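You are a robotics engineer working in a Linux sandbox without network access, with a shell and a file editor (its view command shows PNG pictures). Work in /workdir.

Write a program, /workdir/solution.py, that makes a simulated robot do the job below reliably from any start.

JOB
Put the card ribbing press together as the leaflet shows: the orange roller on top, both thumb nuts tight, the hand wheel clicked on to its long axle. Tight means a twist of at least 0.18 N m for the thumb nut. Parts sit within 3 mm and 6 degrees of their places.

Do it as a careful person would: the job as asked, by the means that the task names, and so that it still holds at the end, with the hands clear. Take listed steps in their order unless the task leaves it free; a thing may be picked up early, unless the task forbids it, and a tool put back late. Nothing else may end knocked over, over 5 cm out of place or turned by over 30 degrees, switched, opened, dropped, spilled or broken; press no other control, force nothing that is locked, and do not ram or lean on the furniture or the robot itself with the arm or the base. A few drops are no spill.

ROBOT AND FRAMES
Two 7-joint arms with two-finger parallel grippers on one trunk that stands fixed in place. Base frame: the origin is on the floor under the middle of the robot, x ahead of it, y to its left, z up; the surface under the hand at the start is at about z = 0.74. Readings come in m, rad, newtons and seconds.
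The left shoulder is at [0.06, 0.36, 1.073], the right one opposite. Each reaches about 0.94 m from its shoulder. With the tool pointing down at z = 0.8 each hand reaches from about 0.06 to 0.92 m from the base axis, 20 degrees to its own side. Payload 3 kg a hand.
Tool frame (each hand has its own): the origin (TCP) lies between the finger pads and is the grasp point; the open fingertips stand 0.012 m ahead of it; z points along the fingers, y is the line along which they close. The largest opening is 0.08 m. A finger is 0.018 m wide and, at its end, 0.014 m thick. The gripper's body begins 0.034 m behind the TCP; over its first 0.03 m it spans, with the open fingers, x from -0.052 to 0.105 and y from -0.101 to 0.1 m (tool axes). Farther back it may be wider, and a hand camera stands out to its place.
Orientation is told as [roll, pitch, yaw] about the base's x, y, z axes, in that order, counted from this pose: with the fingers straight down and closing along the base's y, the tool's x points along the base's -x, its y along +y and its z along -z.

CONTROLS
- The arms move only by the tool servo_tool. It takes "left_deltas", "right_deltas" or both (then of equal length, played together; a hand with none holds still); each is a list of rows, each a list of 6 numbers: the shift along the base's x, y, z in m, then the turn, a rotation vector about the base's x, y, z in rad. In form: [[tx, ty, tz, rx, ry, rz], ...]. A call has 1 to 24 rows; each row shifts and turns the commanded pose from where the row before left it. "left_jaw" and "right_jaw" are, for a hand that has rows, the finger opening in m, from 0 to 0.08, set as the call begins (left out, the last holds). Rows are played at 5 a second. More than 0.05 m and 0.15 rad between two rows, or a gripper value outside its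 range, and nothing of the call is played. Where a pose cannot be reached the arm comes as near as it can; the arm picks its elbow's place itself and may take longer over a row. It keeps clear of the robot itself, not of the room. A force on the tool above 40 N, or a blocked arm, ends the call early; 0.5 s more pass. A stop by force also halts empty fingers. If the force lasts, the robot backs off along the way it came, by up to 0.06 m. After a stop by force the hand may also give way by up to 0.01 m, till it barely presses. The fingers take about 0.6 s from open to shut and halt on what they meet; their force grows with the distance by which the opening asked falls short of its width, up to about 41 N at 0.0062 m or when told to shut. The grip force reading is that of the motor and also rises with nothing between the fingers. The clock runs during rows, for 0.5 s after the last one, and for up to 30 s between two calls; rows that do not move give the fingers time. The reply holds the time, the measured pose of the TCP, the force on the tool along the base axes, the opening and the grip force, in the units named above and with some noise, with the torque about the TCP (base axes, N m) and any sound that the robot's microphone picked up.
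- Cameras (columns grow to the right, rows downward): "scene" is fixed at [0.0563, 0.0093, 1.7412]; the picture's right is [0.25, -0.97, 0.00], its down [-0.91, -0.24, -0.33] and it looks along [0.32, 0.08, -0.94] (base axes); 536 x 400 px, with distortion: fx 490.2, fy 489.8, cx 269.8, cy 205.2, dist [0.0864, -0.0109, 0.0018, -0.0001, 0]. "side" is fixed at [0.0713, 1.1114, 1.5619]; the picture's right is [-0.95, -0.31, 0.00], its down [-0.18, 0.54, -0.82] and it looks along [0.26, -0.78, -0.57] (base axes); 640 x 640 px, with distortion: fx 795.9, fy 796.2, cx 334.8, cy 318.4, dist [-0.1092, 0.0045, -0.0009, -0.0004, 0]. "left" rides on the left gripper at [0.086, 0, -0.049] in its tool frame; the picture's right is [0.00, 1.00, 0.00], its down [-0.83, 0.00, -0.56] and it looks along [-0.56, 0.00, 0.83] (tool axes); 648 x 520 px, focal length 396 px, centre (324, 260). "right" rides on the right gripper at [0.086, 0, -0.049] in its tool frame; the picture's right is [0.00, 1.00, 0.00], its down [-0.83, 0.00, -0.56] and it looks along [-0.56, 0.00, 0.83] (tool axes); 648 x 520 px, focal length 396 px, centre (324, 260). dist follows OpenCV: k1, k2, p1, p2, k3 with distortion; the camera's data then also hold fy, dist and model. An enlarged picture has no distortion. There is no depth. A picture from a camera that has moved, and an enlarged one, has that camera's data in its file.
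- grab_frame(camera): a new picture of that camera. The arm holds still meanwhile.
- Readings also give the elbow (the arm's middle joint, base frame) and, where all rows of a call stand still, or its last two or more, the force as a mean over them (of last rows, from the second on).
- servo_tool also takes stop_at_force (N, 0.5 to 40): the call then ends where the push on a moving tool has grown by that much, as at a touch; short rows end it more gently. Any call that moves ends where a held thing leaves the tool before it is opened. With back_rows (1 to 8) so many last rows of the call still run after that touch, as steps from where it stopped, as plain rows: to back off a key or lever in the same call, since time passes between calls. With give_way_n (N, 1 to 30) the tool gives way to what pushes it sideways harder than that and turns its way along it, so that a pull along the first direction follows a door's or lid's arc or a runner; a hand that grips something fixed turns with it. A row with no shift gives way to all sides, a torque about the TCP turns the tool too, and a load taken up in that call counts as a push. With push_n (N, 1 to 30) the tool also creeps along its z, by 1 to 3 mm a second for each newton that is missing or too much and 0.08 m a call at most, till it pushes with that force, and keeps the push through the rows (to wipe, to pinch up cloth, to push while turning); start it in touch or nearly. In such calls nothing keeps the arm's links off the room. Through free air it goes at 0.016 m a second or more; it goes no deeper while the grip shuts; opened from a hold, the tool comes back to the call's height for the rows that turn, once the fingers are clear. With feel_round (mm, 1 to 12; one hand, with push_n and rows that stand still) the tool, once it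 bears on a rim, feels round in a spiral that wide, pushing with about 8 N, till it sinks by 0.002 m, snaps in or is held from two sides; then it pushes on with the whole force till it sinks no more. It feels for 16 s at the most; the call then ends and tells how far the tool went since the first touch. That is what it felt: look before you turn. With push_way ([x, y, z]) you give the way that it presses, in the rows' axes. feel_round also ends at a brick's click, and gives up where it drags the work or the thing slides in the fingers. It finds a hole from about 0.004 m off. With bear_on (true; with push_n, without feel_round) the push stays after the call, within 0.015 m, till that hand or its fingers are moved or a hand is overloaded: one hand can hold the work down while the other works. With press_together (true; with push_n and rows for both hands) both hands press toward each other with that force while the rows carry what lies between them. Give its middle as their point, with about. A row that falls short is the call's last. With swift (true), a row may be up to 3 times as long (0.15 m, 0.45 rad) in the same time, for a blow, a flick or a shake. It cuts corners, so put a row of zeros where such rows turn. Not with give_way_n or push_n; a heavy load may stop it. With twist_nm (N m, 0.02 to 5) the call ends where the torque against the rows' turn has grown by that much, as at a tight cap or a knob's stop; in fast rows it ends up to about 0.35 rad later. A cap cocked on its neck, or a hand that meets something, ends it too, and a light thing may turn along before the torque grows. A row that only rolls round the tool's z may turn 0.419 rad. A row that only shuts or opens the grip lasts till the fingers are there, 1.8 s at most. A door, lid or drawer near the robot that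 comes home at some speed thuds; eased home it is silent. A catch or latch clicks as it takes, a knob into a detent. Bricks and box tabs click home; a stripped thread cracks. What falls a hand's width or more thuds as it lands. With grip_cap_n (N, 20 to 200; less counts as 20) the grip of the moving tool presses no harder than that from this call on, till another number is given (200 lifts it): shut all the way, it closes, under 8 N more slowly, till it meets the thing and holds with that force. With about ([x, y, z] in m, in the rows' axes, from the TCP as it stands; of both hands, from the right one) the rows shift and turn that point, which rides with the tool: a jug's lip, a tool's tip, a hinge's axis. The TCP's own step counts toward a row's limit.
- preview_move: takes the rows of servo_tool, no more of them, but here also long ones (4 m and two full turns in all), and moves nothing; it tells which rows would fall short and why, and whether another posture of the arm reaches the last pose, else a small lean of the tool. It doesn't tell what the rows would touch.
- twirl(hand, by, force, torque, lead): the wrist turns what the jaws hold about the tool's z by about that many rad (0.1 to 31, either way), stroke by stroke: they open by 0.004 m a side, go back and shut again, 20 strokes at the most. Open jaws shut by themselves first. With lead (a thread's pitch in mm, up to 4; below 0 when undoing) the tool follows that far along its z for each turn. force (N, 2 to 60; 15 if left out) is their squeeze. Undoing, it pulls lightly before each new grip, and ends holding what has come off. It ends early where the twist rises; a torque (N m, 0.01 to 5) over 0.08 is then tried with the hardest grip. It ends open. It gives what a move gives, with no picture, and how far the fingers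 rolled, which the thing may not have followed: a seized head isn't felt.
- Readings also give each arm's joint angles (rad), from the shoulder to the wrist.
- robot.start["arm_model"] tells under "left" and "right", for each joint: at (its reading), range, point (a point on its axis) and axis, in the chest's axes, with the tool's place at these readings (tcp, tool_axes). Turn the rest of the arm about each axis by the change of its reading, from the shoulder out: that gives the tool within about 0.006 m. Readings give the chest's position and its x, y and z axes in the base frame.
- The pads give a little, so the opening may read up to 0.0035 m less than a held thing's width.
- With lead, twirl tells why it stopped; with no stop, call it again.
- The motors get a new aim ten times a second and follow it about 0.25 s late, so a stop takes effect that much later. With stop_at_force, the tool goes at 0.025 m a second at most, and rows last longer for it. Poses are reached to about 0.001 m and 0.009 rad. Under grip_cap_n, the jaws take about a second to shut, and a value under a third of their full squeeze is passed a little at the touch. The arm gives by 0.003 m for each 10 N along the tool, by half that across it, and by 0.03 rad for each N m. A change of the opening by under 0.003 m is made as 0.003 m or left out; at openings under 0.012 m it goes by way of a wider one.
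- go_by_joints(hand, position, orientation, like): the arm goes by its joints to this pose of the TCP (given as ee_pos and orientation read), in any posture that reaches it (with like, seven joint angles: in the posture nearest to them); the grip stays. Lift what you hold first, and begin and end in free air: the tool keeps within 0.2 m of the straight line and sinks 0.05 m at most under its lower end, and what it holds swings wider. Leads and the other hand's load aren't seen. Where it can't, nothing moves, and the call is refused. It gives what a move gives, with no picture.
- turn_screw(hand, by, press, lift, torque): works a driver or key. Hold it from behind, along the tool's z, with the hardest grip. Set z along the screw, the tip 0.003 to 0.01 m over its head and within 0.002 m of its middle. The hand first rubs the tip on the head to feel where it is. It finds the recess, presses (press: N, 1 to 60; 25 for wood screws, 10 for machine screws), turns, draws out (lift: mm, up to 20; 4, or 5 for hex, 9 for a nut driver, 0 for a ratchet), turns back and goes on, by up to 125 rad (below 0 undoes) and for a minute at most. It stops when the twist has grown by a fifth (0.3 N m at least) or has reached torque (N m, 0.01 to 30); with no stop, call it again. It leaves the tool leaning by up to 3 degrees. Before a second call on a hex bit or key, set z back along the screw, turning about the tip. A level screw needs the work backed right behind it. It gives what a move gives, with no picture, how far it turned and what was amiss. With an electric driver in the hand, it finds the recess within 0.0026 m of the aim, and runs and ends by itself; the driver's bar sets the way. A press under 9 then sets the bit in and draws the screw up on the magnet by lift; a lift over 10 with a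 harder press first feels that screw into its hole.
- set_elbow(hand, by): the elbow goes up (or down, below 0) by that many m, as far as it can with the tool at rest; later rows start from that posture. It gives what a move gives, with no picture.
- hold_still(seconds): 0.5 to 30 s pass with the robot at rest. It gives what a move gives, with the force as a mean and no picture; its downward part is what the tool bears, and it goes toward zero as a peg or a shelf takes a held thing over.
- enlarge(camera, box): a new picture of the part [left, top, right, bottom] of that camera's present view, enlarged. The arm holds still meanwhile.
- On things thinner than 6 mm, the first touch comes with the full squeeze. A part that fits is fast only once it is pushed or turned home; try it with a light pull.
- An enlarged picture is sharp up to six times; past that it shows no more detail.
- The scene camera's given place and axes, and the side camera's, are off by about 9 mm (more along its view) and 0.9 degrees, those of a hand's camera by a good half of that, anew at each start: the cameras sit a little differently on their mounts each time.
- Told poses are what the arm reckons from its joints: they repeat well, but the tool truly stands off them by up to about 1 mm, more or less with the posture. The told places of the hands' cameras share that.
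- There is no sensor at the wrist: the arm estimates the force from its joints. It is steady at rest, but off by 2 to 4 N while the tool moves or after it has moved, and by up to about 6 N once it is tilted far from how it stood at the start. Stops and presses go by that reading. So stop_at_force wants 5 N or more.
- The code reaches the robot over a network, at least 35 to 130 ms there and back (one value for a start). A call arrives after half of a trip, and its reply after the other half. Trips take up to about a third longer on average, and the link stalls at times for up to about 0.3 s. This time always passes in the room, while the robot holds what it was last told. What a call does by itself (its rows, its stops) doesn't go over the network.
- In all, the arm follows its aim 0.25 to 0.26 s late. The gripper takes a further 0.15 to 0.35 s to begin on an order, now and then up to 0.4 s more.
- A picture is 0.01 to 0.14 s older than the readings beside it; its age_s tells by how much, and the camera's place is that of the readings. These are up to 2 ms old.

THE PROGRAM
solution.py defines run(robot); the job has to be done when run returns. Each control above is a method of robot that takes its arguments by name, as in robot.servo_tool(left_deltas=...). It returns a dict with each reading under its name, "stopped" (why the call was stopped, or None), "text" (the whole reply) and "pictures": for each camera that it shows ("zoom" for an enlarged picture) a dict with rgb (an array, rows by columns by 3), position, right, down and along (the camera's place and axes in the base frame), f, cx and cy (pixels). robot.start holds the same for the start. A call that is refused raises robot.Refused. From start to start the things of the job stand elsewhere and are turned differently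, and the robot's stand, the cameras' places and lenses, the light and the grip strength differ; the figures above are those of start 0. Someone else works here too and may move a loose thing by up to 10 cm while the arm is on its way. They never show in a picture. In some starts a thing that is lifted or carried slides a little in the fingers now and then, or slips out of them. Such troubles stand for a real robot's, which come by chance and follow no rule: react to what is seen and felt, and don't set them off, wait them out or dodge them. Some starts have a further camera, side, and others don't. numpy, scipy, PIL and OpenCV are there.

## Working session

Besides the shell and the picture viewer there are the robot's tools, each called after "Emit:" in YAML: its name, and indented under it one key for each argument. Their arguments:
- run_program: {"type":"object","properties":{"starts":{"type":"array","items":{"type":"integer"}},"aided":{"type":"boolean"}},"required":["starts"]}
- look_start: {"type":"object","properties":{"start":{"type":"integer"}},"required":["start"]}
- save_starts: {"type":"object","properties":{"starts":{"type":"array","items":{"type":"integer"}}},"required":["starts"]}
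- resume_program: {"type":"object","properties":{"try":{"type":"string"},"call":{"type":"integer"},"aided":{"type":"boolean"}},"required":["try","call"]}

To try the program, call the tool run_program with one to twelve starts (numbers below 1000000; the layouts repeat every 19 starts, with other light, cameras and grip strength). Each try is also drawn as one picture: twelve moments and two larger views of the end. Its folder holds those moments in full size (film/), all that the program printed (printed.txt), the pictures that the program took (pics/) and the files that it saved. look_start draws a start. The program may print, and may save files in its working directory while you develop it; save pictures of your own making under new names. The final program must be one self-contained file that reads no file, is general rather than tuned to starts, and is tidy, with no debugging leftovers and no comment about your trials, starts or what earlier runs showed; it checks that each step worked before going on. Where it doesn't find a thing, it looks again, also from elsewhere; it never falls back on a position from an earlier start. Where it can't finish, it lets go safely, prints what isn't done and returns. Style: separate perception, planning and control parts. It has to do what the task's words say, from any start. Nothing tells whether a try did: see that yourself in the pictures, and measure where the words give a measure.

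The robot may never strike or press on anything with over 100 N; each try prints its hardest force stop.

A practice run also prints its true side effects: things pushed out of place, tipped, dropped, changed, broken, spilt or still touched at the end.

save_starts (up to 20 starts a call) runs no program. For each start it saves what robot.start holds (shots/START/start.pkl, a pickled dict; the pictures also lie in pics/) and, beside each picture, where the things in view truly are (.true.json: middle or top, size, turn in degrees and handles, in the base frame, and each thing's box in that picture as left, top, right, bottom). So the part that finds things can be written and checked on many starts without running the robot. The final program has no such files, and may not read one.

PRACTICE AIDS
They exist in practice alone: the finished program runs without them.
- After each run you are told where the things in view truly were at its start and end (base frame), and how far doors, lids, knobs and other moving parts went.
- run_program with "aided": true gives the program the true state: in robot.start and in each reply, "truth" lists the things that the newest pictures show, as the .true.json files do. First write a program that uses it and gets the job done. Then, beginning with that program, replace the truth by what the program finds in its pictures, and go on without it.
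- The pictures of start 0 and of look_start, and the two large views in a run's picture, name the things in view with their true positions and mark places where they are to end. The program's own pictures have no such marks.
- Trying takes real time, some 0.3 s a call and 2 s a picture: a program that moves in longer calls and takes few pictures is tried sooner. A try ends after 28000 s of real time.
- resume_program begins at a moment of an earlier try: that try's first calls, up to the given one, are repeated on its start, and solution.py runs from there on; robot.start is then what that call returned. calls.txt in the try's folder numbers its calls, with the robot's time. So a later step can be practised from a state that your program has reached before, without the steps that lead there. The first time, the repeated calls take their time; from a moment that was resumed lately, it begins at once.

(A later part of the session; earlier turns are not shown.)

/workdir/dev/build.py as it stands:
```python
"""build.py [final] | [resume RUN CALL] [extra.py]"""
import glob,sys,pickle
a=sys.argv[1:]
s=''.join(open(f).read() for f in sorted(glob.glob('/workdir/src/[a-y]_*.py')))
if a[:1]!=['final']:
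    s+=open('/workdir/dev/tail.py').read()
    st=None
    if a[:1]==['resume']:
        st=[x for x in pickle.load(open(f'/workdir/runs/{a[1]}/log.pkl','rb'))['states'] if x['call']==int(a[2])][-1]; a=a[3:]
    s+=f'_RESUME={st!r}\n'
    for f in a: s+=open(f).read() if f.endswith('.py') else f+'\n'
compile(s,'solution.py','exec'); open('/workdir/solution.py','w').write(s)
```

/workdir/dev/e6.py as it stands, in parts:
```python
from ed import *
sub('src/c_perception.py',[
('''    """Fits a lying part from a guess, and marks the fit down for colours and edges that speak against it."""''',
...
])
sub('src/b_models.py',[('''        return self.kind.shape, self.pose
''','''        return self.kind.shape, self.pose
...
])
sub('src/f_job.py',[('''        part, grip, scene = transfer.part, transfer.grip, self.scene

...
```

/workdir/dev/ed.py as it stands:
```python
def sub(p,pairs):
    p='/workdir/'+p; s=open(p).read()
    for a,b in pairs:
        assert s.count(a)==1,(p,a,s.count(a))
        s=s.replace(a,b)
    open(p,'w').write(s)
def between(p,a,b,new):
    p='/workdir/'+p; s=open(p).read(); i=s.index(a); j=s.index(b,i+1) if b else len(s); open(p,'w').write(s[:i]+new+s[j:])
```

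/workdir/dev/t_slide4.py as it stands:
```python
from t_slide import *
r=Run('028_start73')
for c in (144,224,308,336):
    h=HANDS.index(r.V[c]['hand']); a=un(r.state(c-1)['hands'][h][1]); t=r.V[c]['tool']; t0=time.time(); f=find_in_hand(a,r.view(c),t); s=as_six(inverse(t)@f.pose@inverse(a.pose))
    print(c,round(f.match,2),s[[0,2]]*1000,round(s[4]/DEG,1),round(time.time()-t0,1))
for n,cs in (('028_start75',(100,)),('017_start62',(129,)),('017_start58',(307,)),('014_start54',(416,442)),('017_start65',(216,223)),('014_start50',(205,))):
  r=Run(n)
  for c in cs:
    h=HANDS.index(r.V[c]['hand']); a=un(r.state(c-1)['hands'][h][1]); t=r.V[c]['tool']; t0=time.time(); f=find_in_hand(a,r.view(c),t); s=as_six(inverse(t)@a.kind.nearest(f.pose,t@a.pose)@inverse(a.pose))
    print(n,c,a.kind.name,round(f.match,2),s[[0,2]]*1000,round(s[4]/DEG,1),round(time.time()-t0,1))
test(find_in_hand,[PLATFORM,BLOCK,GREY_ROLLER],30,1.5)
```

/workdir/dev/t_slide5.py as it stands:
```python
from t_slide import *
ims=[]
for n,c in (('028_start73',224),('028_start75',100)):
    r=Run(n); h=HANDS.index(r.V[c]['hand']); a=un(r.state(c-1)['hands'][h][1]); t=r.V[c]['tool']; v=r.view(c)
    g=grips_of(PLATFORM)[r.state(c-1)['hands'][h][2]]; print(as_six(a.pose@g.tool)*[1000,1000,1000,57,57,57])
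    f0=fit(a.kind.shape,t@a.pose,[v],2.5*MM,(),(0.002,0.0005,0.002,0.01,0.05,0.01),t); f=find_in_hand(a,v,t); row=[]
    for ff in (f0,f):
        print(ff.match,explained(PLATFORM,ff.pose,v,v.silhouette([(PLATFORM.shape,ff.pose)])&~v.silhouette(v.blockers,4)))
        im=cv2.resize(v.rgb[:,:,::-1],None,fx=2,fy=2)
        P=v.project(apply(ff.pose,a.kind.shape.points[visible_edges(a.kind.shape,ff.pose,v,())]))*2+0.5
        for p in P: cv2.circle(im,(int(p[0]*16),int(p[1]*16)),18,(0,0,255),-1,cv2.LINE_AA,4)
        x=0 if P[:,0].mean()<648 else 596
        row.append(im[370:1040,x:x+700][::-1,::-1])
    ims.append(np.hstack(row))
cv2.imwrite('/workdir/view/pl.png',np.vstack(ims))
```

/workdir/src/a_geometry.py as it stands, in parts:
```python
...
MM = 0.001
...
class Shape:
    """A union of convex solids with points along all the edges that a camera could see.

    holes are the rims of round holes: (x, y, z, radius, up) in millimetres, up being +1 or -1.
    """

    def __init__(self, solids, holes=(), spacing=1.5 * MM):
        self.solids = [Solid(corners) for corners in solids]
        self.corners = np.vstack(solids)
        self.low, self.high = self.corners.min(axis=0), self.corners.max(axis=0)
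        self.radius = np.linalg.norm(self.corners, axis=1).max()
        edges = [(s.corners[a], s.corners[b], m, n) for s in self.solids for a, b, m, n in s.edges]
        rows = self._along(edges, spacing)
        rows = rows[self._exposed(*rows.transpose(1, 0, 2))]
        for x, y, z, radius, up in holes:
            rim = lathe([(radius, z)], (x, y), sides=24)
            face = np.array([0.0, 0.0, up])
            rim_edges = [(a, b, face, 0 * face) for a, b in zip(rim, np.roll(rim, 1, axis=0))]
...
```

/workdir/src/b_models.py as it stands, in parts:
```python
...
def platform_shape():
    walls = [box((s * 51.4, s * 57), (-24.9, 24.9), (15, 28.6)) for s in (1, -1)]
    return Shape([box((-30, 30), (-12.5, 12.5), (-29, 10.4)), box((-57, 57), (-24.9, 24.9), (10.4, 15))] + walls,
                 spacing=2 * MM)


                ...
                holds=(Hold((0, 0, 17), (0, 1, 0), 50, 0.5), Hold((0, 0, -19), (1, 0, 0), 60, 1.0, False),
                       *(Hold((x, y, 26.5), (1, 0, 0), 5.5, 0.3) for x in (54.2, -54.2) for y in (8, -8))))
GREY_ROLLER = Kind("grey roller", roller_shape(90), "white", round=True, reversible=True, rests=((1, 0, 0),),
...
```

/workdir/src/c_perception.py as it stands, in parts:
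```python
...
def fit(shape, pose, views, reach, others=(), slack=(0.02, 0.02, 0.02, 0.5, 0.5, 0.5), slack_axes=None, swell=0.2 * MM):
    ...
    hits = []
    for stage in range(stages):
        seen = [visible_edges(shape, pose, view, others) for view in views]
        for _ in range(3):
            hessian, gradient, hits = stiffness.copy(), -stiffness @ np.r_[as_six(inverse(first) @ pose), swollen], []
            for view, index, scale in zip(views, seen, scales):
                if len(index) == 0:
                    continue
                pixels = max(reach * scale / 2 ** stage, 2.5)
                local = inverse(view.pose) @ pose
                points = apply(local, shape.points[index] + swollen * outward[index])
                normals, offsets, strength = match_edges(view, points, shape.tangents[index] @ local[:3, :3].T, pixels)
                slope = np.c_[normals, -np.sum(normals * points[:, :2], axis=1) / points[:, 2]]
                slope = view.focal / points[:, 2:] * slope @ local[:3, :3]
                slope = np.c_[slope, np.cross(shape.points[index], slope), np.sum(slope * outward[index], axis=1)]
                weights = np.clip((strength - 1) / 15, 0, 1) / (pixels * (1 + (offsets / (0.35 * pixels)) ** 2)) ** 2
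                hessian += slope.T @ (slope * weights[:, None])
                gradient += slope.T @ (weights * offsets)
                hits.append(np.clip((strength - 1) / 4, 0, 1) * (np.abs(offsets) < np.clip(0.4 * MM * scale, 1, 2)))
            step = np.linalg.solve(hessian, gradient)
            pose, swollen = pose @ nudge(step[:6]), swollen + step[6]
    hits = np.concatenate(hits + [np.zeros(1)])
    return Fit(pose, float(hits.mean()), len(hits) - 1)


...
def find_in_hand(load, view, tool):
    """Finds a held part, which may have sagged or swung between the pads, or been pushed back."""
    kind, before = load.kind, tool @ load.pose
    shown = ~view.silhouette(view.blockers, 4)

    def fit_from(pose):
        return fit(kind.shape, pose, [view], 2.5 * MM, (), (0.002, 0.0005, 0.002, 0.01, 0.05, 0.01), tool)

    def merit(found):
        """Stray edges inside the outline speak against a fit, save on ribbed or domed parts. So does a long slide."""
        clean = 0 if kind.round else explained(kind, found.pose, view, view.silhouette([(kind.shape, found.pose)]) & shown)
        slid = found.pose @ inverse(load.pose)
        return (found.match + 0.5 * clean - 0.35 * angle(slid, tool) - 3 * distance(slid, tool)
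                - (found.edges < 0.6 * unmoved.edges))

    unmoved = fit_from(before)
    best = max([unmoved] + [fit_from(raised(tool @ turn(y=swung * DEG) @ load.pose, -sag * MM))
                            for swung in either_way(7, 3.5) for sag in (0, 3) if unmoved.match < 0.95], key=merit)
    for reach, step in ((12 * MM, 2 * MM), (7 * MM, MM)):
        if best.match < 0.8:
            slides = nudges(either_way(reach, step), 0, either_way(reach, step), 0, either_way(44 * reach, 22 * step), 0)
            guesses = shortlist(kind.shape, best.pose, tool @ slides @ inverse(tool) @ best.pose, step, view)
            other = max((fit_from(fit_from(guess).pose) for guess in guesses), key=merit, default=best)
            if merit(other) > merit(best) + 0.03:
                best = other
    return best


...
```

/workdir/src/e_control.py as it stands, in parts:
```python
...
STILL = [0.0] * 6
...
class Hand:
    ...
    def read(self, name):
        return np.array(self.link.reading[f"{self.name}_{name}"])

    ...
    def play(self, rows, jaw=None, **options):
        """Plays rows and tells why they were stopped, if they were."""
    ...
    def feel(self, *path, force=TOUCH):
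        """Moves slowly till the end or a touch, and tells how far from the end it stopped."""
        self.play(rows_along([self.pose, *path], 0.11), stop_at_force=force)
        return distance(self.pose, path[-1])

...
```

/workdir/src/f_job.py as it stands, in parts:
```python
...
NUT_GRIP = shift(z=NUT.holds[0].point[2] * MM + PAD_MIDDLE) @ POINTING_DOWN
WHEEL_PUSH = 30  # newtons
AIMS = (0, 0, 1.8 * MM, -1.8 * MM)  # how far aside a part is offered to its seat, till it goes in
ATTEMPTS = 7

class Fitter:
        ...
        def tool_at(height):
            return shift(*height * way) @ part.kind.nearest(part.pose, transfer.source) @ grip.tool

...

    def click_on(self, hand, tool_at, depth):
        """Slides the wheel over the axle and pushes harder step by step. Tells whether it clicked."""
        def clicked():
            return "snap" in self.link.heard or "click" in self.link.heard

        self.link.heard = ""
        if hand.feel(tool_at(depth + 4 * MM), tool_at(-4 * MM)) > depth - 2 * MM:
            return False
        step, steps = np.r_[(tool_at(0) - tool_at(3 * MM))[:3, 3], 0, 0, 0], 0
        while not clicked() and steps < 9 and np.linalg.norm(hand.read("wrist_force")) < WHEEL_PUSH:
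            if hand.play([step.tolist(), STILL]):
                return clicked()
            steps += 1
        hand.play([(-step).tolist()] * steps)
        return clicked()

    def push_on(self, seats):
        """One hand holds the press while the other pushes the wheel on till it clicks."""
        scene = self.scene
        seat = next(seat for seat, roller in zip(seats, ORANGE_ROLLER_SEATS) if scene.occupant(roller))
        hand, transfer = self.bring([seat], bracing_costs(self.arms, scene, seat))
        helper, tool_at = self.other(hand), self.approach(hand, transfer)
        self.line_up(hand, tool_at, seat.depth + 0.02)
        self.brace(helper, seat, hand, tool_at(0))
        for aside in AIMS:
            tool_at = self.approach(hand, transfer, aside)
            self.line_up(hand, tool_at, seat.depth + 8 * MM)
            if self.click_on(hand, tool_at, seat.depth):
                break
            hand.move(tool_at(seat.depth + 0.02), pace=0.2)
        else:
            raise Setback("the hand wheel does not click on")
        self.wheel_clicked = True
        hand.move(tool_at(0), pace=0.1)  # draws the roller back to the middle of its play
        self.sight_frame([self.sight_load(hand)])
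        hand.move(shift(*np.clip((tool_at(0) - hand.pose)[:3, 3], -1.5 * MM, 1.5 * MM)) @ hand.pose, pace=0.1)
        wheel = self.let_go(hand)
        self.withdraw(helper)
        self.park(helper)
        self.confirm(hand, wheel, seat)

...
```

View /workdir/view/pl.png

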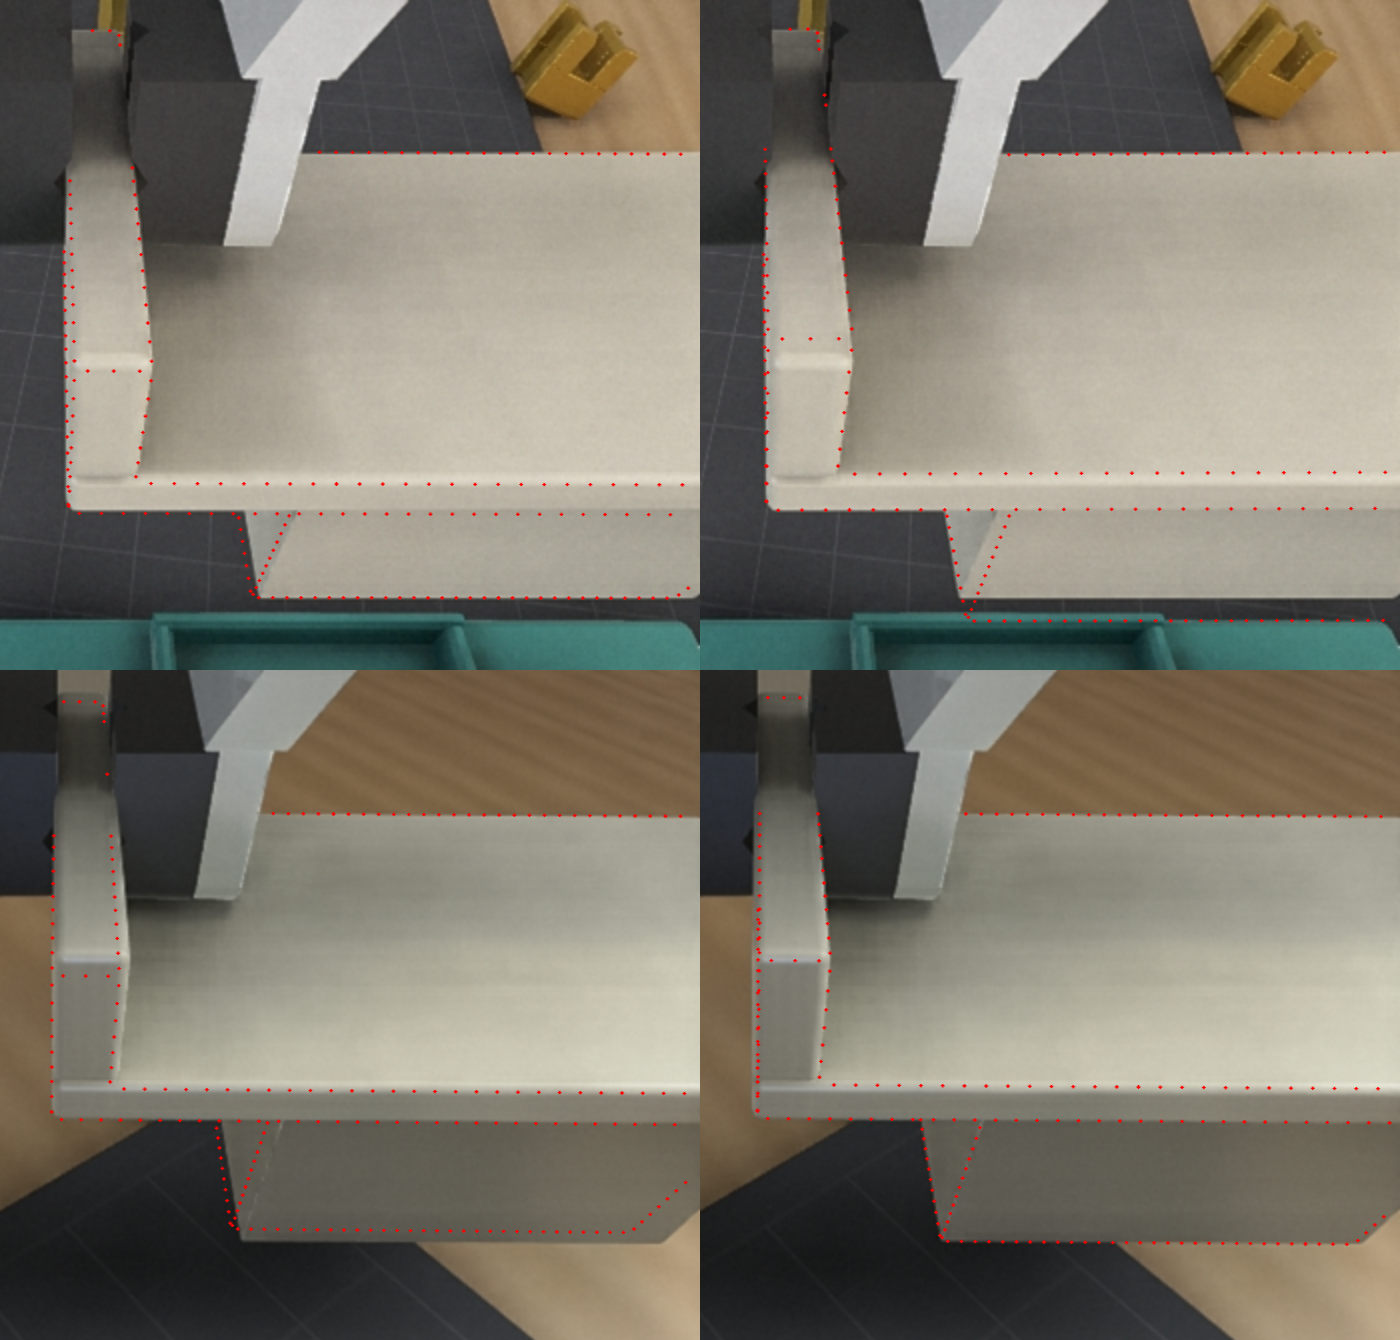

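```bash
cd /workdir/dev; python - <<'E'
from ed import *
sub('src/a_geometry.py',[('''    holes are the rims of round holes: (x, y, z, radius, up) in millimetres, up being +1 or -1.
    """

    def __init__(self, solids, holes=(), spacing=1.5 * MM):
''','''    holes are the rims of round holes: (x, y, z, radius, up) in millimetres, up being +1 or -1.
    tolerance tells how far the real edges, which are rounded, may show off these.
    """

    def __init__(self, solids, holes=(), spacing=1.5 * MM, tolerance=0.4 * MM):
        self.tolerance = tolerance
''')])
sub('src/b_models.py',[('''                 spacing=2 * MM)
''','''                 spacing=2 * MM, tolerance=0.7 * MM)
''')])
sub('src/c_perception.py',[('''                pixels = max(reach * scale / 2 ** stage, 2.5)
''','''                close = max(shape.tolerance * min(scale, 5000), 1)
                pixels = max(reach * scale / 2 ** stage, close + 0.5, 2.5)
'''),('''(np.abs(offsets) < np.clip(0.4 * MM * scale, 1, 2)))''','''(np.abs(offsets) < close))''')])
E
python t_slide5.py; sed -i 's/\[PLATFORM,BLOCK,GREY_ROLLER\],30/[PLATFORM],60/' t_slide4.py; python t_slide4.py
```

```text
[-0.17  0.02  0.97 -0.14 -0.93 -0.2 ]
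0.8519227273105957 0.63055927
0.8519227273105957 0.63055927
[0. 0. 0. 0. 0. 0.]
0.6642954520690135 0.6071402
0.8324471743483293 0.6152208
144 0.85 [-0.75  0.59] 0.5 0.5
224 0.85 [-0.14  0.12] -0.0 0.5
308 0.84 [ 0.09 -0.1 ] 0.2 0.5
336 0.92 [-0.21 -0.56] 0.3 0.4
028_start75 100 feed platform 0.83 [ 0.86 -1.57] 3.0 0.4
017_start62 129 feed platform 0.95 [-0.16  0.37] -0.4 0.1
017_start58 307 hand wheel 0.91 [ 0.28 -0.13] -2.4 0.1
014_start54 416 hand wheel 0.97 [-0.7   0.87] 7.8 0.2
014_start54 442 hand wheel 0.92 [-0.23  0.46] 7.8 0.2
017_start65 216 top plate 0.96 [-0.18  1.97] -4.4 0.4
017_start65 223 top plate 0.99 [-0.58  2.31] -3.6 0.4
014_start50 205 feed platform 0.89 [1.47 6.71] 4.1 0.9
  feed platform  n=118 med 0.5 >1.5:18 >2.5:8 [(4.4, '28:75/103'), (19.5, '28:69/103'), (24.1, '17:62/129')]
  time 0.73
```

```bash
cd /workdir/dev; python - <<'E'
from ed import *
sub('src/c_perception.py',[("        if best.match < 0.8:\n","        if best.match < 0.88:\n")])
E
python t_slide4.py | tail -2; sed -n '/^def blobs/,/^# ---------- Keeping/p' ../src/c_perception.py; cat t_parts.py | head -30
```

```text
  feed platform  n=118 med 0.6 >1.5:19 >2.5:6 [(3.9, '28:75/100'), (4.4, '28:75/103'), (24.1, '17:62/129')]
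  time 0.8
def blobs(view, mask, scene):
    """The patches of the mask that lie on the table and could be a part, nearest the board first."""
    grid = view.on_level(np.stack(np.meshgrid(*map(np.arange, view.size)), axis=-1), scene.floor + 0.01)
    mask = cv2.morphologyEx(np.uint8(mask & scene.on_table(grid)), cv2.MORPH_CLOSE, np.ones((3, 3), np.uint8))
    mask = cv2.morphologyEx(mask, cv2.MORPH_OPEN, np.ones((3, 3), np.uint8))
    count, labels, stats, centres = cv2.connectedComponentsWithStats(mask)
    found = []
    for k in range(1, count):
        middle = view.on_level(centres[k], scene.floor)
        area = stats[k, cv2.CC_STAT_AREA] / view.scale_at(middle) ** 2
        if area > 1.5e-4:
            found.append((max(scene.beyond_board(middle), 0) - area, area, labels == k))
    return [blob[1:] for blob in sorted(found, key=lambda blob: blob[0])]


def carry_over(mask, wide, close):
    """A mask of the wide view as it lies in an enlarged part of that view."""
    zoom = close.focal / wide.focal
    warp = np.c_[np.eye(2) * zoom, close.centre - zoom * wide.centre]
    return cv2.warpAffine(np.float32(mask), warp, tuple(map(int, close.size))) > 0.5


def long_axle_evidence(pose, view):
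    """Above zero if the stretch that only the long axle has looks more like the axle than like what lies beyond."""
    across = np.cross(UP, unit(apply(inverse(pose), view.eye) - 0.1 * UP))
    strips = []
    for start in (76, 98, 118):
        points = apply(pose, (start + np.arange(8))[:, None, None] * MM * UP + either_way(7, 0.5)[:, None] * MM * unit(across))
        if not (view.shows(view.project(points)).all() and view.unblocked(points.reshape(-1, 3), view.blockers).all()):
            return 0.0
        strips.append(sample(view.image, view.project(points)).mean(axis=0))
    axle, stretch, beyond = strips
    return (np.abs(stretch - beyond).mean() - np.abs(stretch - axle).mean()) * (across @ across) / 255


def bore_evidence(pose, view):
    """Above zero if the wheel's face has a dark middle, below if it is plain, zero if it does not show."""
    bore, face = (apply(pose, lathe([(radius, -11) for radius in radii], sides=16)) for radii in ((1, 2.5, 4), (7.5, 9)))
    facing = unit(view.eye - bore[0]) @ pose[:3, 2] < -0.12
    if not (facing and view.shows(view.project(face)).all() and view.unblocked(face, view.blockers).all()):
        return 0.0
    bore, face = (sample(view.image, view.project(points)).sum(axis=1) for points in (bore, face))
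    return 0.89 - np.percentile(bore, 15) / np.median(face)


def right_way_round(kind, pose, view, known_axis=(0, 0, 0)):
    """The pose of a part that looks much the same from both ends, turned end for end if the view says so."""
    if kind is ORANGE_ROLLER:
        evidence, flipped = long_axle_evidence, pose @ turn(x=np.pi)
    elif kind is WHEEL:
        evidence, flipped = bore_evidence, pose @ shift(z=-2.7 * MM) @ turn(x=np.pi)
    else:
        return pose
    return max((pose, flipped), key=lambda way: evidence(way, view) + 0.02 * (way[:3, 2] @ known_axis))


def identify(kinds, view, mask, region, scene, others):
    """Which of the kinds the region shows, and its fit."""
    spot = view.on_level(np.argwhere(region).mean(axis=0)[::-1], scene.floor + 0.015)
    results = []
    for leaning in (False, True):
        for kind in kinds:
            on_table = scene.beyond_board(spot) > (-0.7 * kind.shape.radius if leaning else 0)
            floors = [scene.floor - BOARD_THICKNESS * on_table] + scene.ledges(view.eye, spot)
            found = best_fit(search(kind, view, mask, region, floor, leaning, others) for floor in floors)
            if found.match > 0.15 and scene.by_the_frame(found.pose):
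                found = search_depth(kind, found, view, mask, others)
            results.append((kind, found))
        kind, found = max(results, key=lambda result: result[1].match)
        if found.match > 0.75:
            break
    found.pose = right_way_round(kind, found.pose, view)
    return kind, found


def find_parts(wide, enlarge, scene):
    """Adds to the scene those of its missing parts that a wide view shows, and gives the doubtful finds.

    enlarge(pixels) gives a close view of a piece of the wide one.
    """
    masks, doubtful = colour_masks(wide), []
    for colour in ("teal", "orange", "white", "brass"):
        dismissed = np.zeros_like(masks[colour])
        while any(kind.colour == colour for kind in scene.missing()):
            bodies = [part.body for part in scene.parts]
            alike = [part.body for part in scene.parts if part.kind.colour == colour]
            mask = masks[colour] & ~wide.silhouette(alike, 2, among=bodies)
            patches = blobs(wide, mask & ~dismissed, scene)
            if not patches:
                break
            area, patch = patches[0]
            kinds = [kind for kind in KIT if kind in scene.missing() and kind.colour == colour
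                     and 0.25 * kind.least_area < area < 4 * kind.most_area]
            if kinds:
                pixels = np.argwhere(patch)[:, ::-1]
                middle = pixels.mean(axis=0)
                has_axles = GREY_ROLLER in kinds or ORANGE_ROLLER in kinds
                close = enlarge(middle + (pixels - middle) * (1.7 if has_axles else 1))
                region = cv2.morphologyEx(np.uint8(patch), cv2.MORPH_CLOSE, np.ones((15, 15), np.uint8))
                kind, found = identify(kinds, close, carry_over(mask, wide, close), carry_over(region, wide, close),
                                       scene, [body for body in bodies if close.silhouette([body]).any()])
                match = found.match * scene.on_table(found.pose[:3, 3])
                if match > kind.good_match:
                    scene.parts.append(Thing(kind, found.pose))
                    continue
                if match > 0.72 * kind.good_match:
                    doubtful.append((match, Thing(kind, found.pose)))
            dismissed |= patch
    return doubtful


# ---------- Keeping track of known things
from S import *
M=pickle.load(open('dev/mounts.pkl','rb'))
def kind_of(t):
    n=t['name']
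    if 'roller' in n: return ORANGE_ROLLER if t['size'][2]>0.19 else GREY_ROLLER
    return {k.name:k for k in KIT}.get(n)
starts=[int(a) for a in sys.argv[1:]] or (3,4,5,7,8,10,12,13,16,17)
ims=[]; SC={}
for s in starts:
    LL=pickle.load(open(f'runs/006_start{s}/log.pkl','rb')); L={l['name']:l for l in LL}; th=LL[0]['things']
    tb=[t for t in th if 'board' in t['name']][0]; board=shift(*tb['centre'][:2],0.748)@turn(z=(tb['yaw']+90)*DEG)
    sc=Scene(*pickle.load(open('dev/scenes.pkl','rb'))[s][:2]); known=sc.parts; t0=time.time(); n=[0,0]
    for h in HANDS:
        T=tool_of(L['C_'+h]['read'],h); bl=[(FINGER,T@p) for p in finger_poses(0.04)]
        wide=View(L['C_'+h]['pic'],T@M[s,h],bl)
        def enlarge(px):
            m=px.mean(0); px=m+(px-m)*0.7; lo,hi=px.min(0),px.max(0); best=None
            for l in LL:
                if l['name'][0]=='Z' and l['cam']==h:
                    v=View(l['pic'],wide.pose,bl); z=v.focal/wide.focal
                    a,b=(lo-wide.centre)*z+v.centre,(hi-wide.centre)*z+v.centre
                    if v.shows(a,0) and v.shows(b,0):
                        sc=z-np.abs((a+b)/2-v.size/2).sum()/1000
                        if best is None or sc>best[0]: best=(sc,v)
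            n[best is None]+=1
            return best[1] if best else wide
        D=(D if h=='right' else [])+find_parts(wide,enlarge,sc)
        if h=='right': print('  doubtful',[(round(m,2),t.kind.name) for m,t in D]) if D else 0; sc.fill_up(D)
        wanted=sc.missing()
        ims.append(overlay(wide,[(t.kind.shape,t.pose) for t in known]))
```

```bash
cd /workdir/dev; grep -ho "'heard': '[^']*'" ../runs/0[12]*/dev.txt | sort | uniq -c; grep -h "feel click_on" ../runs/0[12]*/dev.txt | awk '{printf "%s ",$6}'; python - <<'E'
from ed import *
between('src/f_job.py','    def click_on(','    def push_on(','''    def click_on(self, hand, tool_at, depth):
        """Slides the wheel over the axle, pushes harder step by step and eases off. Tells whether it clicked."""
        def clicked():
            return max(self.link.heard.rfind("snap"), self.link.heard.rfind("click")) > self.link.heard.rfind("pop")

        self.link.heard = ""
        gap = hand.feel(tool_at(depth + 4 * MM), tool_at(-4 * MM)) - 4 * MM
        if gap > depth - 6 * MM:
            return False
        step, steps = np.r_[(tool_at(0) - tool_at(PUSH_STEP))[:3, 3], 0, 0, 0], 0
        while not clicked() and steps < 9 and np.linalg.norm(hand.read("wrist_force")) < WHEEL_PUSH:
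            if hand.play([step.tolist(), STILL]):
                return clicked()
            steps += 1
        hand.play([(-step).tolist()] * (steps - clicked() * round(gap / PUSH_STEP)))
        return clicked()

''')
sub('src/f_job.py',[("WHEEL_PUSH = 30  # newtons\n","WHEEL_PUSH = 30  # newtons\nPUSH_STEP = 3 * MM\n")])
sub('src/b_models.py',[("for x in (54.2, -54.2) for y in (8, -8))))","for x in (54.2, -54.2) for y in (8, -8))),\n                good_match=0.62)")])
E
cd ..; python dev/build.py
```

```text
      3 'heard': 'pop'
     33 'heard': 'snap'
      5 'heard': 'thud'
2.4 3.5 2.4 4.2 2.9 4.7 3.4 17.5 17.9 4.1 3.2 1.7 2.9 3.4 3.4 3.1 2.9 4.1 2.9 2.9 3.2 3.4 3.2 4.2 2.9 3.9 2.6 3.0 4.1 18.1 8.8 3.1 3.6 
```

Emit:
run_program:
  starts: [77,78,79,80,81,82,83,84,85,94]

```text
start 77: the program ran to its end; ended at 1018 s after 332 calls; force stops 0; side effects: none; picture: runs/029_start77/film.png
truly, at the start (base frame, m): press frame middle [0.6, -0.016, 0.802], turned -6.0 degrees; bearing block middle [0.551, -0.144, 0.763], turned -126.0 degrees; bearing block middle [0.424, 0.124, 0.763], turned -29.0 degrees; bearing block middle [0.397, 0.241, 0.763], turned -76.0 degrees; bearing block middle [0.559, 0.107, 0.763], turned -138.0 degrees; ribbed roller middle [0.466, 0.266, 0.765], turned -1.0 degrees; ribbed roller middle [0.457, -0.283, 0.765], turned 5.0 degrees; feed platform middle [0.625, 0.382, 0.777], turned -27.0 degrees; feed platform middle [0.671, -0.383, 0.777], turned 35.0 degrees; top plate middle [0.426, -0.003, 0.756], turned -91.0 degrees; thumb nut middle [0.409, -0.133, 0.755], turned 95.0 degrees; thumb nut middle [0.592, -0.217, 0.755], turned -44.0 degrees; hand wheel middle [0.541, -0.335, 0.776],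 turned -91.0 degrees; black project board middle [0.516, -0.004, 0.751], turned -91.0 degrees; ribbing press leaflet middle [0.852, 0.006, 0.873], turned -100.0 degrees
truly, at the end (base frame, m): press frame middle [0.6, -0.016, 0.802], turned -6.0 degrees; bearing block middle [0.675, -0.023, 0.787], turned 175.0 degrees; bearing block middle [0.526, -0.008, 0.787], turned -6.0 degrees; bearing block middle [0.525, -0.009, 0.817], turned -6.0 degrees; bearing block middle [0.676, -0.023, 0.817], turned 174.0 degrees; ribbed roller middle [0.601, -0.016, 0.792], turned 84.0 degrees; ribbed roller middle [0.589, -0.014, 0.822], turned -96.0 degrees; feed platform middle [0.596, -0.062, 0.791], turned 174.0 degrees; feed platform middle [0.605, 0.031, 0.791], turned 174.0 degrees; top plate middle [0.601, -0.016, 0.84], turned 174.0 degrees; thumb nut middle [0.677, -0.004, 0.855], turned 112.0 degrees; thumb nut middle [0.524, -0.028, 0.855], turned -11.0 degrees; hand wheel middle [0.495, -0.005, 0.822], turned 84.0 degrees
The press is assembled.

start 78: the program ran to its end; ended at 875 s after 293 calls; force stops 0; side effects: none; picture: runs/029_start78/film.png
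truly, at the start (base frame, m): press frame middle [0.542, 0.114, 0.802], turned -89.0 degrees; bearing block middle [0.354, 0.445, 0.763], turned -30.0 degrees; bearing block middle [0.608, 0.388, 0.763], turned -112.0 degrees; bearing block middle [0.458, 0.523, 0.763], turned -171.0 degrees; bearing block middle [0.5, 0.345, 0.763], turned -106.0 degrees; ribbed roller middle [0.424, 0.383, 0.765], turned -3.0 degrees; ribbed roller middle [0.429, -0.166, 0.765], turned 4.0 degrees; feed platform middle [0.6, 0.493, 0.777], turned -18.0 degrees; feed platform middle [0.551, -0.059, 0.777], turned 140.0 degrees; top plate middle [0.33, 0.273, 0.756], turned 73.0 degrees; thumb nut middle [0.643, 0.332, 0.755], turned 96.0 degrees; thumb nut middle [0.363, -0.067, 0.755], turned -21.0 degrees; hand wheel middle [0.514, -0.216, 0.776], turned -93.0 degrees; ribbing press leaflet middle [0.793, 0.158, 0.873], turned -85.0 degrees; black project board middle [0.482, 0.113, 0.751], turned -89.0 degrees; folded teal t-shirt middle [0.645, -0.482, 0.771], turned -89.0 degrees
truly, at the end (base frame, m): press frame middle [0.54, 0.114, 0.802], turned -89.0 degrees; bearing block middle [0.542, 0.039, 0.817], turned 90.0 degrees; bearing block middle [0.54, 0.189, 0.787], turned -90.0 degrees; bearing block middle [0.54, 0.19, 0.817], turned 91.0 degrees; bearing block middle [0.542, 0.039, 0.787], turned -89.0 degrees; ribbed roller middle [0.54, 0.114, 0.792], turned 1.0 degrees; ribbed roller middle [0.541, 0.106, 0.822], turned -179.0 degrees; feed platform middle [0.494, 0.113, 0.791], turned -89.0 degrees; feed platform middle [0.587, 0.114, 0.791], turned 91.0 degrees; top plate middle [0.541, 0.114, 0.84], turned 91.0 degrees; thumb nut middle [0.52, 0.189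, 0.855], turned 60.0 degrees; thumb nut middle [0.561, 0.039, 0.855], turned -22.0 degrees; hand wheel middle [0.542, 0.011, 0.822], turned 2.0 degrees
The press is assembled.

start 79: the program ran to its end; ended at 981 s after 309 calls; force stops 0; side effects: none; picture: runs/029_start79/film.png
truly, at the start (base frame, m): press frame middle [0.636, 0.051, 0.802], turned 73.0 degrees; bearing block middle [0.454, 0.126, 0.763], turned 48.0 degrees; bearing block middle [0.833, 0.344, 0.755], turned -26.0 degrees; bearing block middle [0.446, 0.261, 0.763], turned 17.0 degrees; bearing block middle [0.73, 0.246, 0.763], turned 170.0 degrees; ribbed roller middle [0.52, 0.27, 0.765], turned -3.0 degrees; ribbed roller middle [0.52, -0.279, 0.765], turned 4.0 degrees; feed platform middle [0.675, 0.421, 0.777], turned 81.0 degrees; feed platform middle [0.636, -0.412, 0.777], turned -178.0 degrees; top plate middle [0.485, 0.0, 0.756], turned -90.0 degrees; thumb nut middle [0.423, -0.037, 0.755], turned -97.0 degrees; thumb nut middle [0.645, -0.231, 0.755], turned -158.0 degrees; hand wheel middle [0.605, -0.33, 0.776], turned -91.0 degrees; black project board middle [0.575, 0.0, 0.751], turned -90.0 degrees; ribbing press leaflet middle [0.906, -0.017, 0.873], turned -89.0 degrees
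truly, at the end (base frame, m): press frame middle [0.635, 0.051, 0.802], turned 73.0 degrees; bearing block middle [0.613, -0.021, 0.817], turned -107.0 degrees; bearing block middle [0.657, 0.123, 0.787], turned -107.0 degrees; bearing block middle [0.613, -0.021, 0.787], turned -107.0 degrees; bearing block middle [0.658, 0.123, 0.817], turned 73.0 degrees; ribbed roller middle [0.635, 0.052, 0.792], turned -17.0 degrees; ribbed roller middle [0.632, 0.042, 0.822], turned 163.0 degrees; feed platform middle [0.68, 0.037, 0.791], turned 73.0 degrees; feed platform middle [0.591, 0.065, 0.791], turned -107.0 degrees; top plate middle [0.636, 0.052, 0.84], turned -107.0 degrees; thumb nut middle [0.639, 0.129, 0.855], turned -120.0 degrees; thumb nut middle [0.632, -0.026, 0.855], turned -162.0 degrees; hand wheel middle [0.604, -0.048, 0.822], turned 163.0 degrees
The press is assembled.

start 80: the program ran to its end; ended at 1037 s after 400 calls; force stops 0; side effects: none; picture: runs/029_start80/film.png
truly, at the start (base frame, m): press frame middle [0.598, -0.054, 0.802], turned 87.0 degrees; bearing block middle [0.716, 0.367, 0.763], turned 15.0 degrees; bearing block middle [0.557, 0.145, 0.763], turned 159.0 degrees; bearing block middle [0.553, 0.346, 0.763], turned 168.0 degrees; bearing block middle [0.648, 0.335, 0.763], turned -173.0 degrees; ribbed roller middle [0.507, 0.276, 0.765], turned 2.0 degrees; ribbed roller middle [0.519, -0.273, 0.765], turned 7.0 degrees; feed platform middle [0.679, 0.215, 0.777], turned 74.0 degrees; feed platform middle [0.755, -0.354, 0.776], turned -39.0 degrees; top plate middle [0.461, 0.057, 0.756], turned 88.0 degrees; thumb nut middle [0.462, 0.206, 0.755], turned -123.0 degrees; thumb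 nut middle [0.432, -0.251, 0.755], turned -113.0 degrees; hand wheel middle [0.605, -0.322, 0.776], turned -91.0 degrees; black project board middle [0.568, 0.007, 0.751], turned -89.0 degrees; folded teal t-shirt middle [0.746, -0.582, 0.771], turned -89.0 degrees; folded teal t-shirt middle [0.749, -0.578, 0.75], turned -91.0 degrees
truly, at the end (base frame, m): press frame middle [0.598, -0.053, 0.802], turned 87.0 degrees; bearing block middle [0.602, 0.022, 0.787], turned 87.0 degrees; bearing block middle [0.594, -0.129, 0.817], turned -93.0 degrees; bearing block middle [0.601, 0.022, 0.817], turned 87.0 degrees; bearing block middle [0.594, -0.128, 0.787], turned -93.0 degrees; ribbed roller middle [0.598, -0.053, 0.792], turned -3.0 degrees; ribbed roller middle [0.597, -0.063, 0.822], turned -3.0 degrees; feed platform middle [0.644, -0.055, 0.791], turned 87.0 degrees; feed platform middle [0.551, -0.051, 0.791], turned -93.0 degrees; top plate middle [0.599, -0.053, 0.84], turned 87.0 degrees; thumb nut middle [0.582, 0.022, 0.855], turned -175.0 degrees; thumb nut middle [0.614, -0.129, 0.855], turned -101.0 degrees; hand wheel middle [0.592, -0.157, 0.822], turned 177.0 degrees
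Setback: the bearing block is not where it was
Setback: stopped in row 10 (right hand): the held thing left the tool
The press is assembled.

start 81: the program ran to its end; ended at 1309 s after 510 calls; force stops 0; side effects: none; picture: runs/029_start81/film.png
truly, at the start (base frame, m): press frame middle [0.556, 0.056, 0.802], turned -2.0 degrees; bearing block middle [0.394, 0.25, 0.763], turned 170.0 degrees; bearing block middle [0.571, 0.543, 0.76], turned -13.0 degrees; bearing block middle [0.442, 0.234, 0.763], turned 136.0 degrees; bearing block middle [0.275, 0.159, 0.753], turned 161.0 degrees; ribbed roller middle [0.42, 0.37, 0.765], turned 1.0 degrees; ribbed roller middle [0.42, -0.179, 0.765], turned 6.0 degrees; feed platform middle [0.345, 0.367, 0.777], turned -115.0 degrees; feed platform middle [0.519, -0.153, 0.777], turned -167.0 degrees; top plate middle [0.389, 0.052, 0.756], turned 86.0 degrees; thumb nut middle [0.502, 0.472, 0.755], turned -90.0 degrees; thumb nut middle [0.312, -0.103, 0.755], turned 179.0 degrees; hand wheel middle [0.505, -0.23, 0.776], turned -92.0 degrees; ribbing press leaflet middle [0.792, 0.155, 0.873], turned -92.0 degrees; folded teal t-shirt middle [0.646, -0.482, 0.771], turned -89.0 degrees; folded teal t-shirt middle [0.649, -0.478, 0.75], turned -91.0 degrees
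truly, at the end (base frame, m): press frame middle [0.557, 0.057, 0.802], turned -3.0 degrees; bearing block middle [0.482, 0.061, 0.817], turned 177.0 degrees; bearing block middle [0.482, 0.06, 0.787], turned 177.0 degrees; bearing block middle [0.632, 0.053, 0.787], turned -3.0 degrees; bearing block middle [0.632, 0.053, 0.817], turned 177.0 degrees; ribbed roller middle [0.557, 0.057, 0.792], turned -93.0 degrees; ribbed roller middle [0.549, 0.057, 0.822], turned 87.0 degrees; feed platform middle [0.559, 0.103, 0.791], turned -3.0 degrees; feed platform middle [0.555, 0.01, 0.791], turned 177.0 degrees; top plate middle [0.556, 0.058, 0.84], turned 177.0 degrees; thumb nut middle [0.633, 0.073, 0.855], turned -141.0 degrees; thumb nut middle [0.481, 0.041, 0.855], turned 172.0 degrees; hand wheel middle [0.454, 0.063, 0.822], turned -93.0 degrees
Setback: the feed platform is not where it was
Setback: stopped in row 5 (left hand): the held thing left the tool
Setback: the hand wheel has slid too far in the fingers
Setback: the hand wheel does not click on
The press is assembled.

start 82: the program ran to its end; ended at 1393 s after 404 calls; force stops 0; side effects: none; picture: runs/029_start82/film.png
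truly, at the start (base frame, m): press frame middle [0.642, 0.052, 0.802], turned -110.0 degrees; bearing block middle [0.455, 0.229, 0.763], turned 115.0 degrees; bearing block middle [0.459, 0.424, 0.763], turned 31.0 degrees; bearing block middle [0.448, 0.115, 0.763], turned -70.0 degrees; bearing block middle [0.642, 0.564, 0.753], turned 42.0 degrees; ribbed roller middle [0.513, 0.375, 0.765], turned 1.0 degrees; ribbed roller middle [0.506, -0.174, 0.765], turned 7.0 degrees; feed platform middle [0.703, 0.443, 0.777], turned -56.0 degrees; feed platform middle [0.426, -0.226, 0.777], turned -86.0 degrees; top plate middle [0.425, -0.037, 0.756], turned 105.0 degrees; thumb nut middle [0.592, 0.398, 0.755], turned -53.0 degrees; thumb nut middle [0.663, -0.229, 0.755], turned -97.0 degrees; hand wheel middle [0.59, -0.226, 0.776], turned -92.0 degrees; black project board middle [0.564, 0.104, 0.751], turned -91.0 degrees; folded teal t-shirt middle [0.746, -0.482, 0.771], turned -89.0 degrees
truly, at the end (base frame, m): press frame middle [0.642, 0.052, 0.802], turned -111.0 degrees; bearing block middle [0.615, -0.018, 0.787], turned 69.0 degrees; bearing block middle [0.615, -0.019, 0.817], turned -111.0 degrees; bearing block middle [0.668, 0.122, 0.787], turned -111.0 degrees; bearing block middle [0.668, 0.122, 0.817], turned 69.0 degrees; ribbed roller middle [0.642, 0.052, 0.792], turned 159.0 degrees; ribbed roller middle [0.639, 0.043, 0.822], turned 159.0 degrees; feed platform middle [0.685, 0.036, 0.791], turned -111.0 degrees; feed platform middle [0.598, 0.069, 0.791], turned -110.0 degrees; top plate middle [0.642, 0.052, 0.84], turned 69.0 degrees; thumb nut middle [0.65, 0.129, 0.855], turned -98.0 degrees; thumb nut middle [0.633, -0.025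, 0.855], turned -94.0 degrees; hand wheel middle [0.605, -0.046, 0.822], turned 159.0 degrees
Setback: stopped in row 11 (left hand): the held thing left the tool
The press is assembled.

start 83: the program ran to its end; ended at 1215 s after 742 calls; force stops 0; side effects: none; picture: runs/029_start83/film.png
truly, at the start (base frame, m): press frame middle [0.73, -0.084, 0.802], turned -97.0 degrees; bearing block middle [0.608, 0.145, 0.763], turned 135.0 degrees; bearing block middle [0.518, 0.327, 0.763], turned 19.0 degrees; bearing block middle [0.713, 0.13, 0.763], turned 157.0 degrees; bearing block middle [0.532, 0.132, 0.763], turned -179.0 degrees; ribbed roller middle [0.574, 0.282, 0.765], turned 3.0 degrees; ribbed roller middle [0.575, -0.267, 0.765], turned 9.0 degrees; feed platform middle [0.766, 0.378, 0.777], turned -121.0 degrees; feed platform middle [0.756, -0.265, 0.777], turned 113.0 degrees; top plate middle [0.49, -0.226, 0.756], turned -69.0 degrees; thumb nut middle [0.642, 0.301, 0.755], turned 116.0 degrees; thumb nut middle [0.657, -0.384, 0.755], turned -21.0 degrees; hand wheel middle [0.66, -0.318, 0.776], turned -91.0 degrees; black project board middle [0.629, 0.012, 0.751], turned -90.0 degrees; folded teal t-shirt middle [0.796, -0.582, 0.771], turned -89.0 degrees; folded teal t-shirt middle [0.799, -0.578, 0.75], turned -91.0 degrees
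truly, at the end (base frame, m): press frame middle [0.73, -0.084, 0.802], turned -97.0 degrees; bearing block middle [0.721, -0.159, 0.787], turned 83.0 degrees; bearing block middle [0.518, 0.327, 0.763], turned 19.0 degrees; bearing block middle [0.713, 0.13, 0.763], turned 157.0 degrees; bearing block middle [0.738, -0.01, 0.787], turned 84.0 degrees; ribbed roller middle [0.73, -0.084, 0.792], turned -7.0 degrees; ribbed roller middle [0.575, -0.267, 0.765], turned 9.0 degrees; feed platform middle [0.766, 0.378, 0.777], turned -121.0 degrees; feed platform middle [0.776, -0.09, 0.791], turned 83.0 degrees; top plate middle [0.49, -0.226, 0.756], turned -69.0 degrees; thumb nut middle [0.642, 0.301, 0.755], turned 116.0 degrees; thumb nut middle [0.657, -0.384, 0.755], turned -21.0 degrees; hand wheel middle [0.66, -0.318, 0.776], turned -98.0 degrees
Setback: no feed platform was found
Setback: the feed platform is not where it was
Setback: the feed platform is not where it was
Setback: there is no way to take the part
Setback: the feed platform is not where it was
Setback: there is no way to take the part
Setback: there is no way to take the part
Not finished. Still to be fitted: top plate, orange roller, feed platform, hand wheel, bearing block, thumb nut

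start 84: the program ran to its end; ended at 1189 s after 404 calls; force stops 0; side effects: none; picture: runs/029_start84/film.png
truly, at the start (base frame, m): press frame middle [0.702, -0.114, 0.802], turned -101.0 degrees; bearing block middle [0.756, 0.13, 0.763], turned -140.0 degrees; bearing block middle [0.496, 0.198, 0.763], turned 12.0 degrees; bearing block middle [0.471, -0.024, 0.763], turned -138.0 degrees; bearing block middle [0.498, 0.049, 0.763], turned -103.0 degrees; ribbed roller middle [0.57, 0.22, 0.765], turned 2.0 degrees; ribbed roller middle [0.57, -0.329, 0.765], turned 8.0 degrees; feed platform middle [0.741, 0.323, 0.777], turned -155.0 degrees; feed platform middle [0.741, -0.311, 0.777], turned 159.0 degrees; top plate middle [0.513, -0.123, 0.753], turned -178.0 degrees; thumb nut middle [0.446, -0.196, 0.749], turned -109.0 degrees; thumb nut middle [0.635, -0.296, 0.755], turned 94.0 degrees; hand wheel middle [0.655, -0.38, 0.776], turned -92.0 degrees; black project board middle [0.625, -0.05, 0.751], turned -90.0 degrees; folded teal t-shirt middle [0.796, -0.632, 0.771], turned -89.0 degrees; folded teal t-shirt middle [0.799, -0.628, 0.75], turned -91.0 degrees
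truly, at the end (base frame, m): press frame middle [0.701, -0.114, 0.802], turned -101.0 degrees; bearing block middle [0.687, -0.188, 0.817], turned -101.0 degrees; bearing block middle [0.687, -0.188, 0.787], turned -101.0 degrees; bearing block middle [0.716, -0.04, 0.787], turned -101.0 degrees; bearing block middle [0.716, -0.041, 0.817], turned -101.0 degrees; ribbed roller middle [0.702, -0.114, 0.792], turned -11.0 degrees; feed platform middle [0.656, -0.105, 0.791], turned -101.0 degrees; feed platform middle [0.747, -0.123, 0.791], turned 79.0 degrees; top plate middle [0.702, -0.114, 0.84], turned -101.0 degrees; thumb nut middle [0.697, -0.037, 0.855], turned -160.0 degrees; thumb nut middle [0.706, -0.192, 0.855], turned 34.0 degrees; hand wheel middle [0.721, -0.012, 0.822], turned 169.0 degrees
Setback: stopped in row 13 (left hand): the held thing left the tool
Setback: the hand met something on its way to the thumb nut
The press is assembled.

start 85: the program ran to its end; ended at 974 s after 337 calls; force stops 0; side effects: none; picture: runs/029_start85/film.png
truly, at the start (base frame, m): press frame middle [0.537, 0.156, 0.802], turned -89.0 degrees; bearing block middle [0.48, 0.497, 0.763], turned 31.0 degrees; bearing block middle [0.477, 0.444, 0.763], turned -150.0 degrees; bearing block middle [0.341, 0.24, 0.763], turned -55.0 degrees; bearing block middle [0.354, 0.378, 0.763], turned -60.0 degrees; ribbed roller middle [0.419, 0.425, 0.765], turned -1.0 degrees; ribbed roller middle [0.425, -0.124, 0.765], turned 6.0 degrees; feed platform middle [0.633, 0.456, 0.777], turned -61.0 degrees; feed platform middle [0.508, -0.019, 0.777], turned -88.0 degrees; top plate middle [0.391, 0.09, 0.756], turned 105.0 degrees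; thumb nut middle [0.54, 0.311, 0.755], turned 58.0 degrees; thumb nut middle [0.33, -0.062, 0.755], turned -138.0 degrees; hand wheel middle [0.51, -0.174, 0.776], turned -93.0 degrees; black project board middle [0.477, 0.156, 0.751], turned -89.0 degrees; folded teal t-shirt middle [0.646, -0.432, 0.771], turned -89.0 degrees; folded teal t-shirt middle [0.648, -0.428, 0.75], turned -91.0 degrees
truly, at the end (base frame, m): press frame middle [0.536, 0.156, 0.802], turned -89.0 degrees; bearing block middle [0.535, 0.231, 0.787], turned 91.0 degrees; bearing block middle [0.535, 0.231, 0.817], turned -89.0 degrees; bearing block middle [0.537, 0.081, 0.787], turned -89.0 degrees; bearing block middle [0.536, 0.081, 0.817], turned -89.0 degrees; ribbed roller middle [0.537, 0.156, 0.792], turned -179.0 degrees; ribbed roller middle [0.535, 0.148, 0.822], turned 1.0 degrees; feed platform middle [0.582, 0.157, 0.791], turned -89.0 degrees; feed platform middle [0.489, 0.155, 0.791], turned -90.0 degrees; top plate middle [0.536, 0.157, 0.84], turned 91.0 degrees; thumb nut middle [0.556, 0.081, 0.855], turned 97.0 degrees; thumb nut middle [0.516, 0.231, 0.855], turned -105.0 degrees; hand wheel middle [0.536, 0.053, 0.822], turned 2.0 degrees
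Setback: the bearing block is not where it was
The press is assembled.

start 94: the program ran to its end; ended at 1171 s after 446 calls; force stops 0; side effects: none; picture: runs/029_start94/film.png
truly, at the start (base frame, m): press frame middle [0.526, 0.064, 0.802], turned -89.0 degrees; bearing block middle [0.634, 0.052, 0.763], turned -157.0 degrees; bearing block middle [0.473, 0.248, 0.763], turned -4.0 degrees; bearing block middle [0.456, 0.424, 0.763], turned 119.0 degrees; bearing block middle [0.474, 0.352, 0.763], turned -160.0 degrees; ribbed roller middle [0.406, 0.332, 0.765], turned 0.0 degrees; ribbed roller middle [0.417, -0.217, 0.765], turned 3.0 degrees; feed platform middle [0.617, 0.448, 0.777], turned 143.0 degrees; feed platform middle [0.653, -0.255, 0.775], turned 13.0 degrees; top plate middle [0.385, 0.071, 0.756], turned 74.0 degrees; thumb nut middle [0.562, 0.213, 0.755], turned 153.0 degrees; thumb nut middle [0.608, -0.336, 0.755], turned 50.0 degrees; hand wheel middle [0.503, -0.266, 0.776], turned -93.0 degrees; ribbing press leaflet middle [0.815, 0.014, 0.873], turned -94.0 degrees; black project board middle [0.466, 0.063, 0.751], turned -89.0 degrees
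truly, at the end (base frame, m): press frame middle [0.526, 0.065, 0.802], turned -89.0 degrees; bearing block middle [0.527, -0.01, 0.817], turned -89.0 degrees; bearing block middle [0.528, -0.01, 0.787], turned -88.0 degrees; bearing block middle [0.524, 0.14, 0.787], turned 91.0 degrees; bearing block middle [0.524, 0.14, 0.817], turned -89.0 degrees; ribbed roller middle [0.526, 0.065, 0.792], turned 2.0 degrees; ribbed roller middle [0.526, 0.055, 0.822], turned 1.0 degrees; feed platform middle [0.572, 0.065, 0.791], turned 91.0 degrees; feed platform middle [0.478, 0.063, 0.791], turned 92.0 degrees; top plate middle [0.526, 0.064, 0.84], turned 91.0 degrees; thumb nut middle [0.505, 0.139, 0.855], turned -175.0 degrees; thumb nut middle [0.547, -0.01, 0.855], turned 72.0 degrees; hand wheel middle [0.527, -0.039, 0.822], turned -179.0 degrees
Setback: stopped in row 3 (right hand): the held thing left the tool
Setback: stopped in row 5 (right hand): the held thing left the tool
Setback: stopped in row 5 (left hand): the held thing left the tool
Setback: the bearing block is not where it was
The press is assembled.
```

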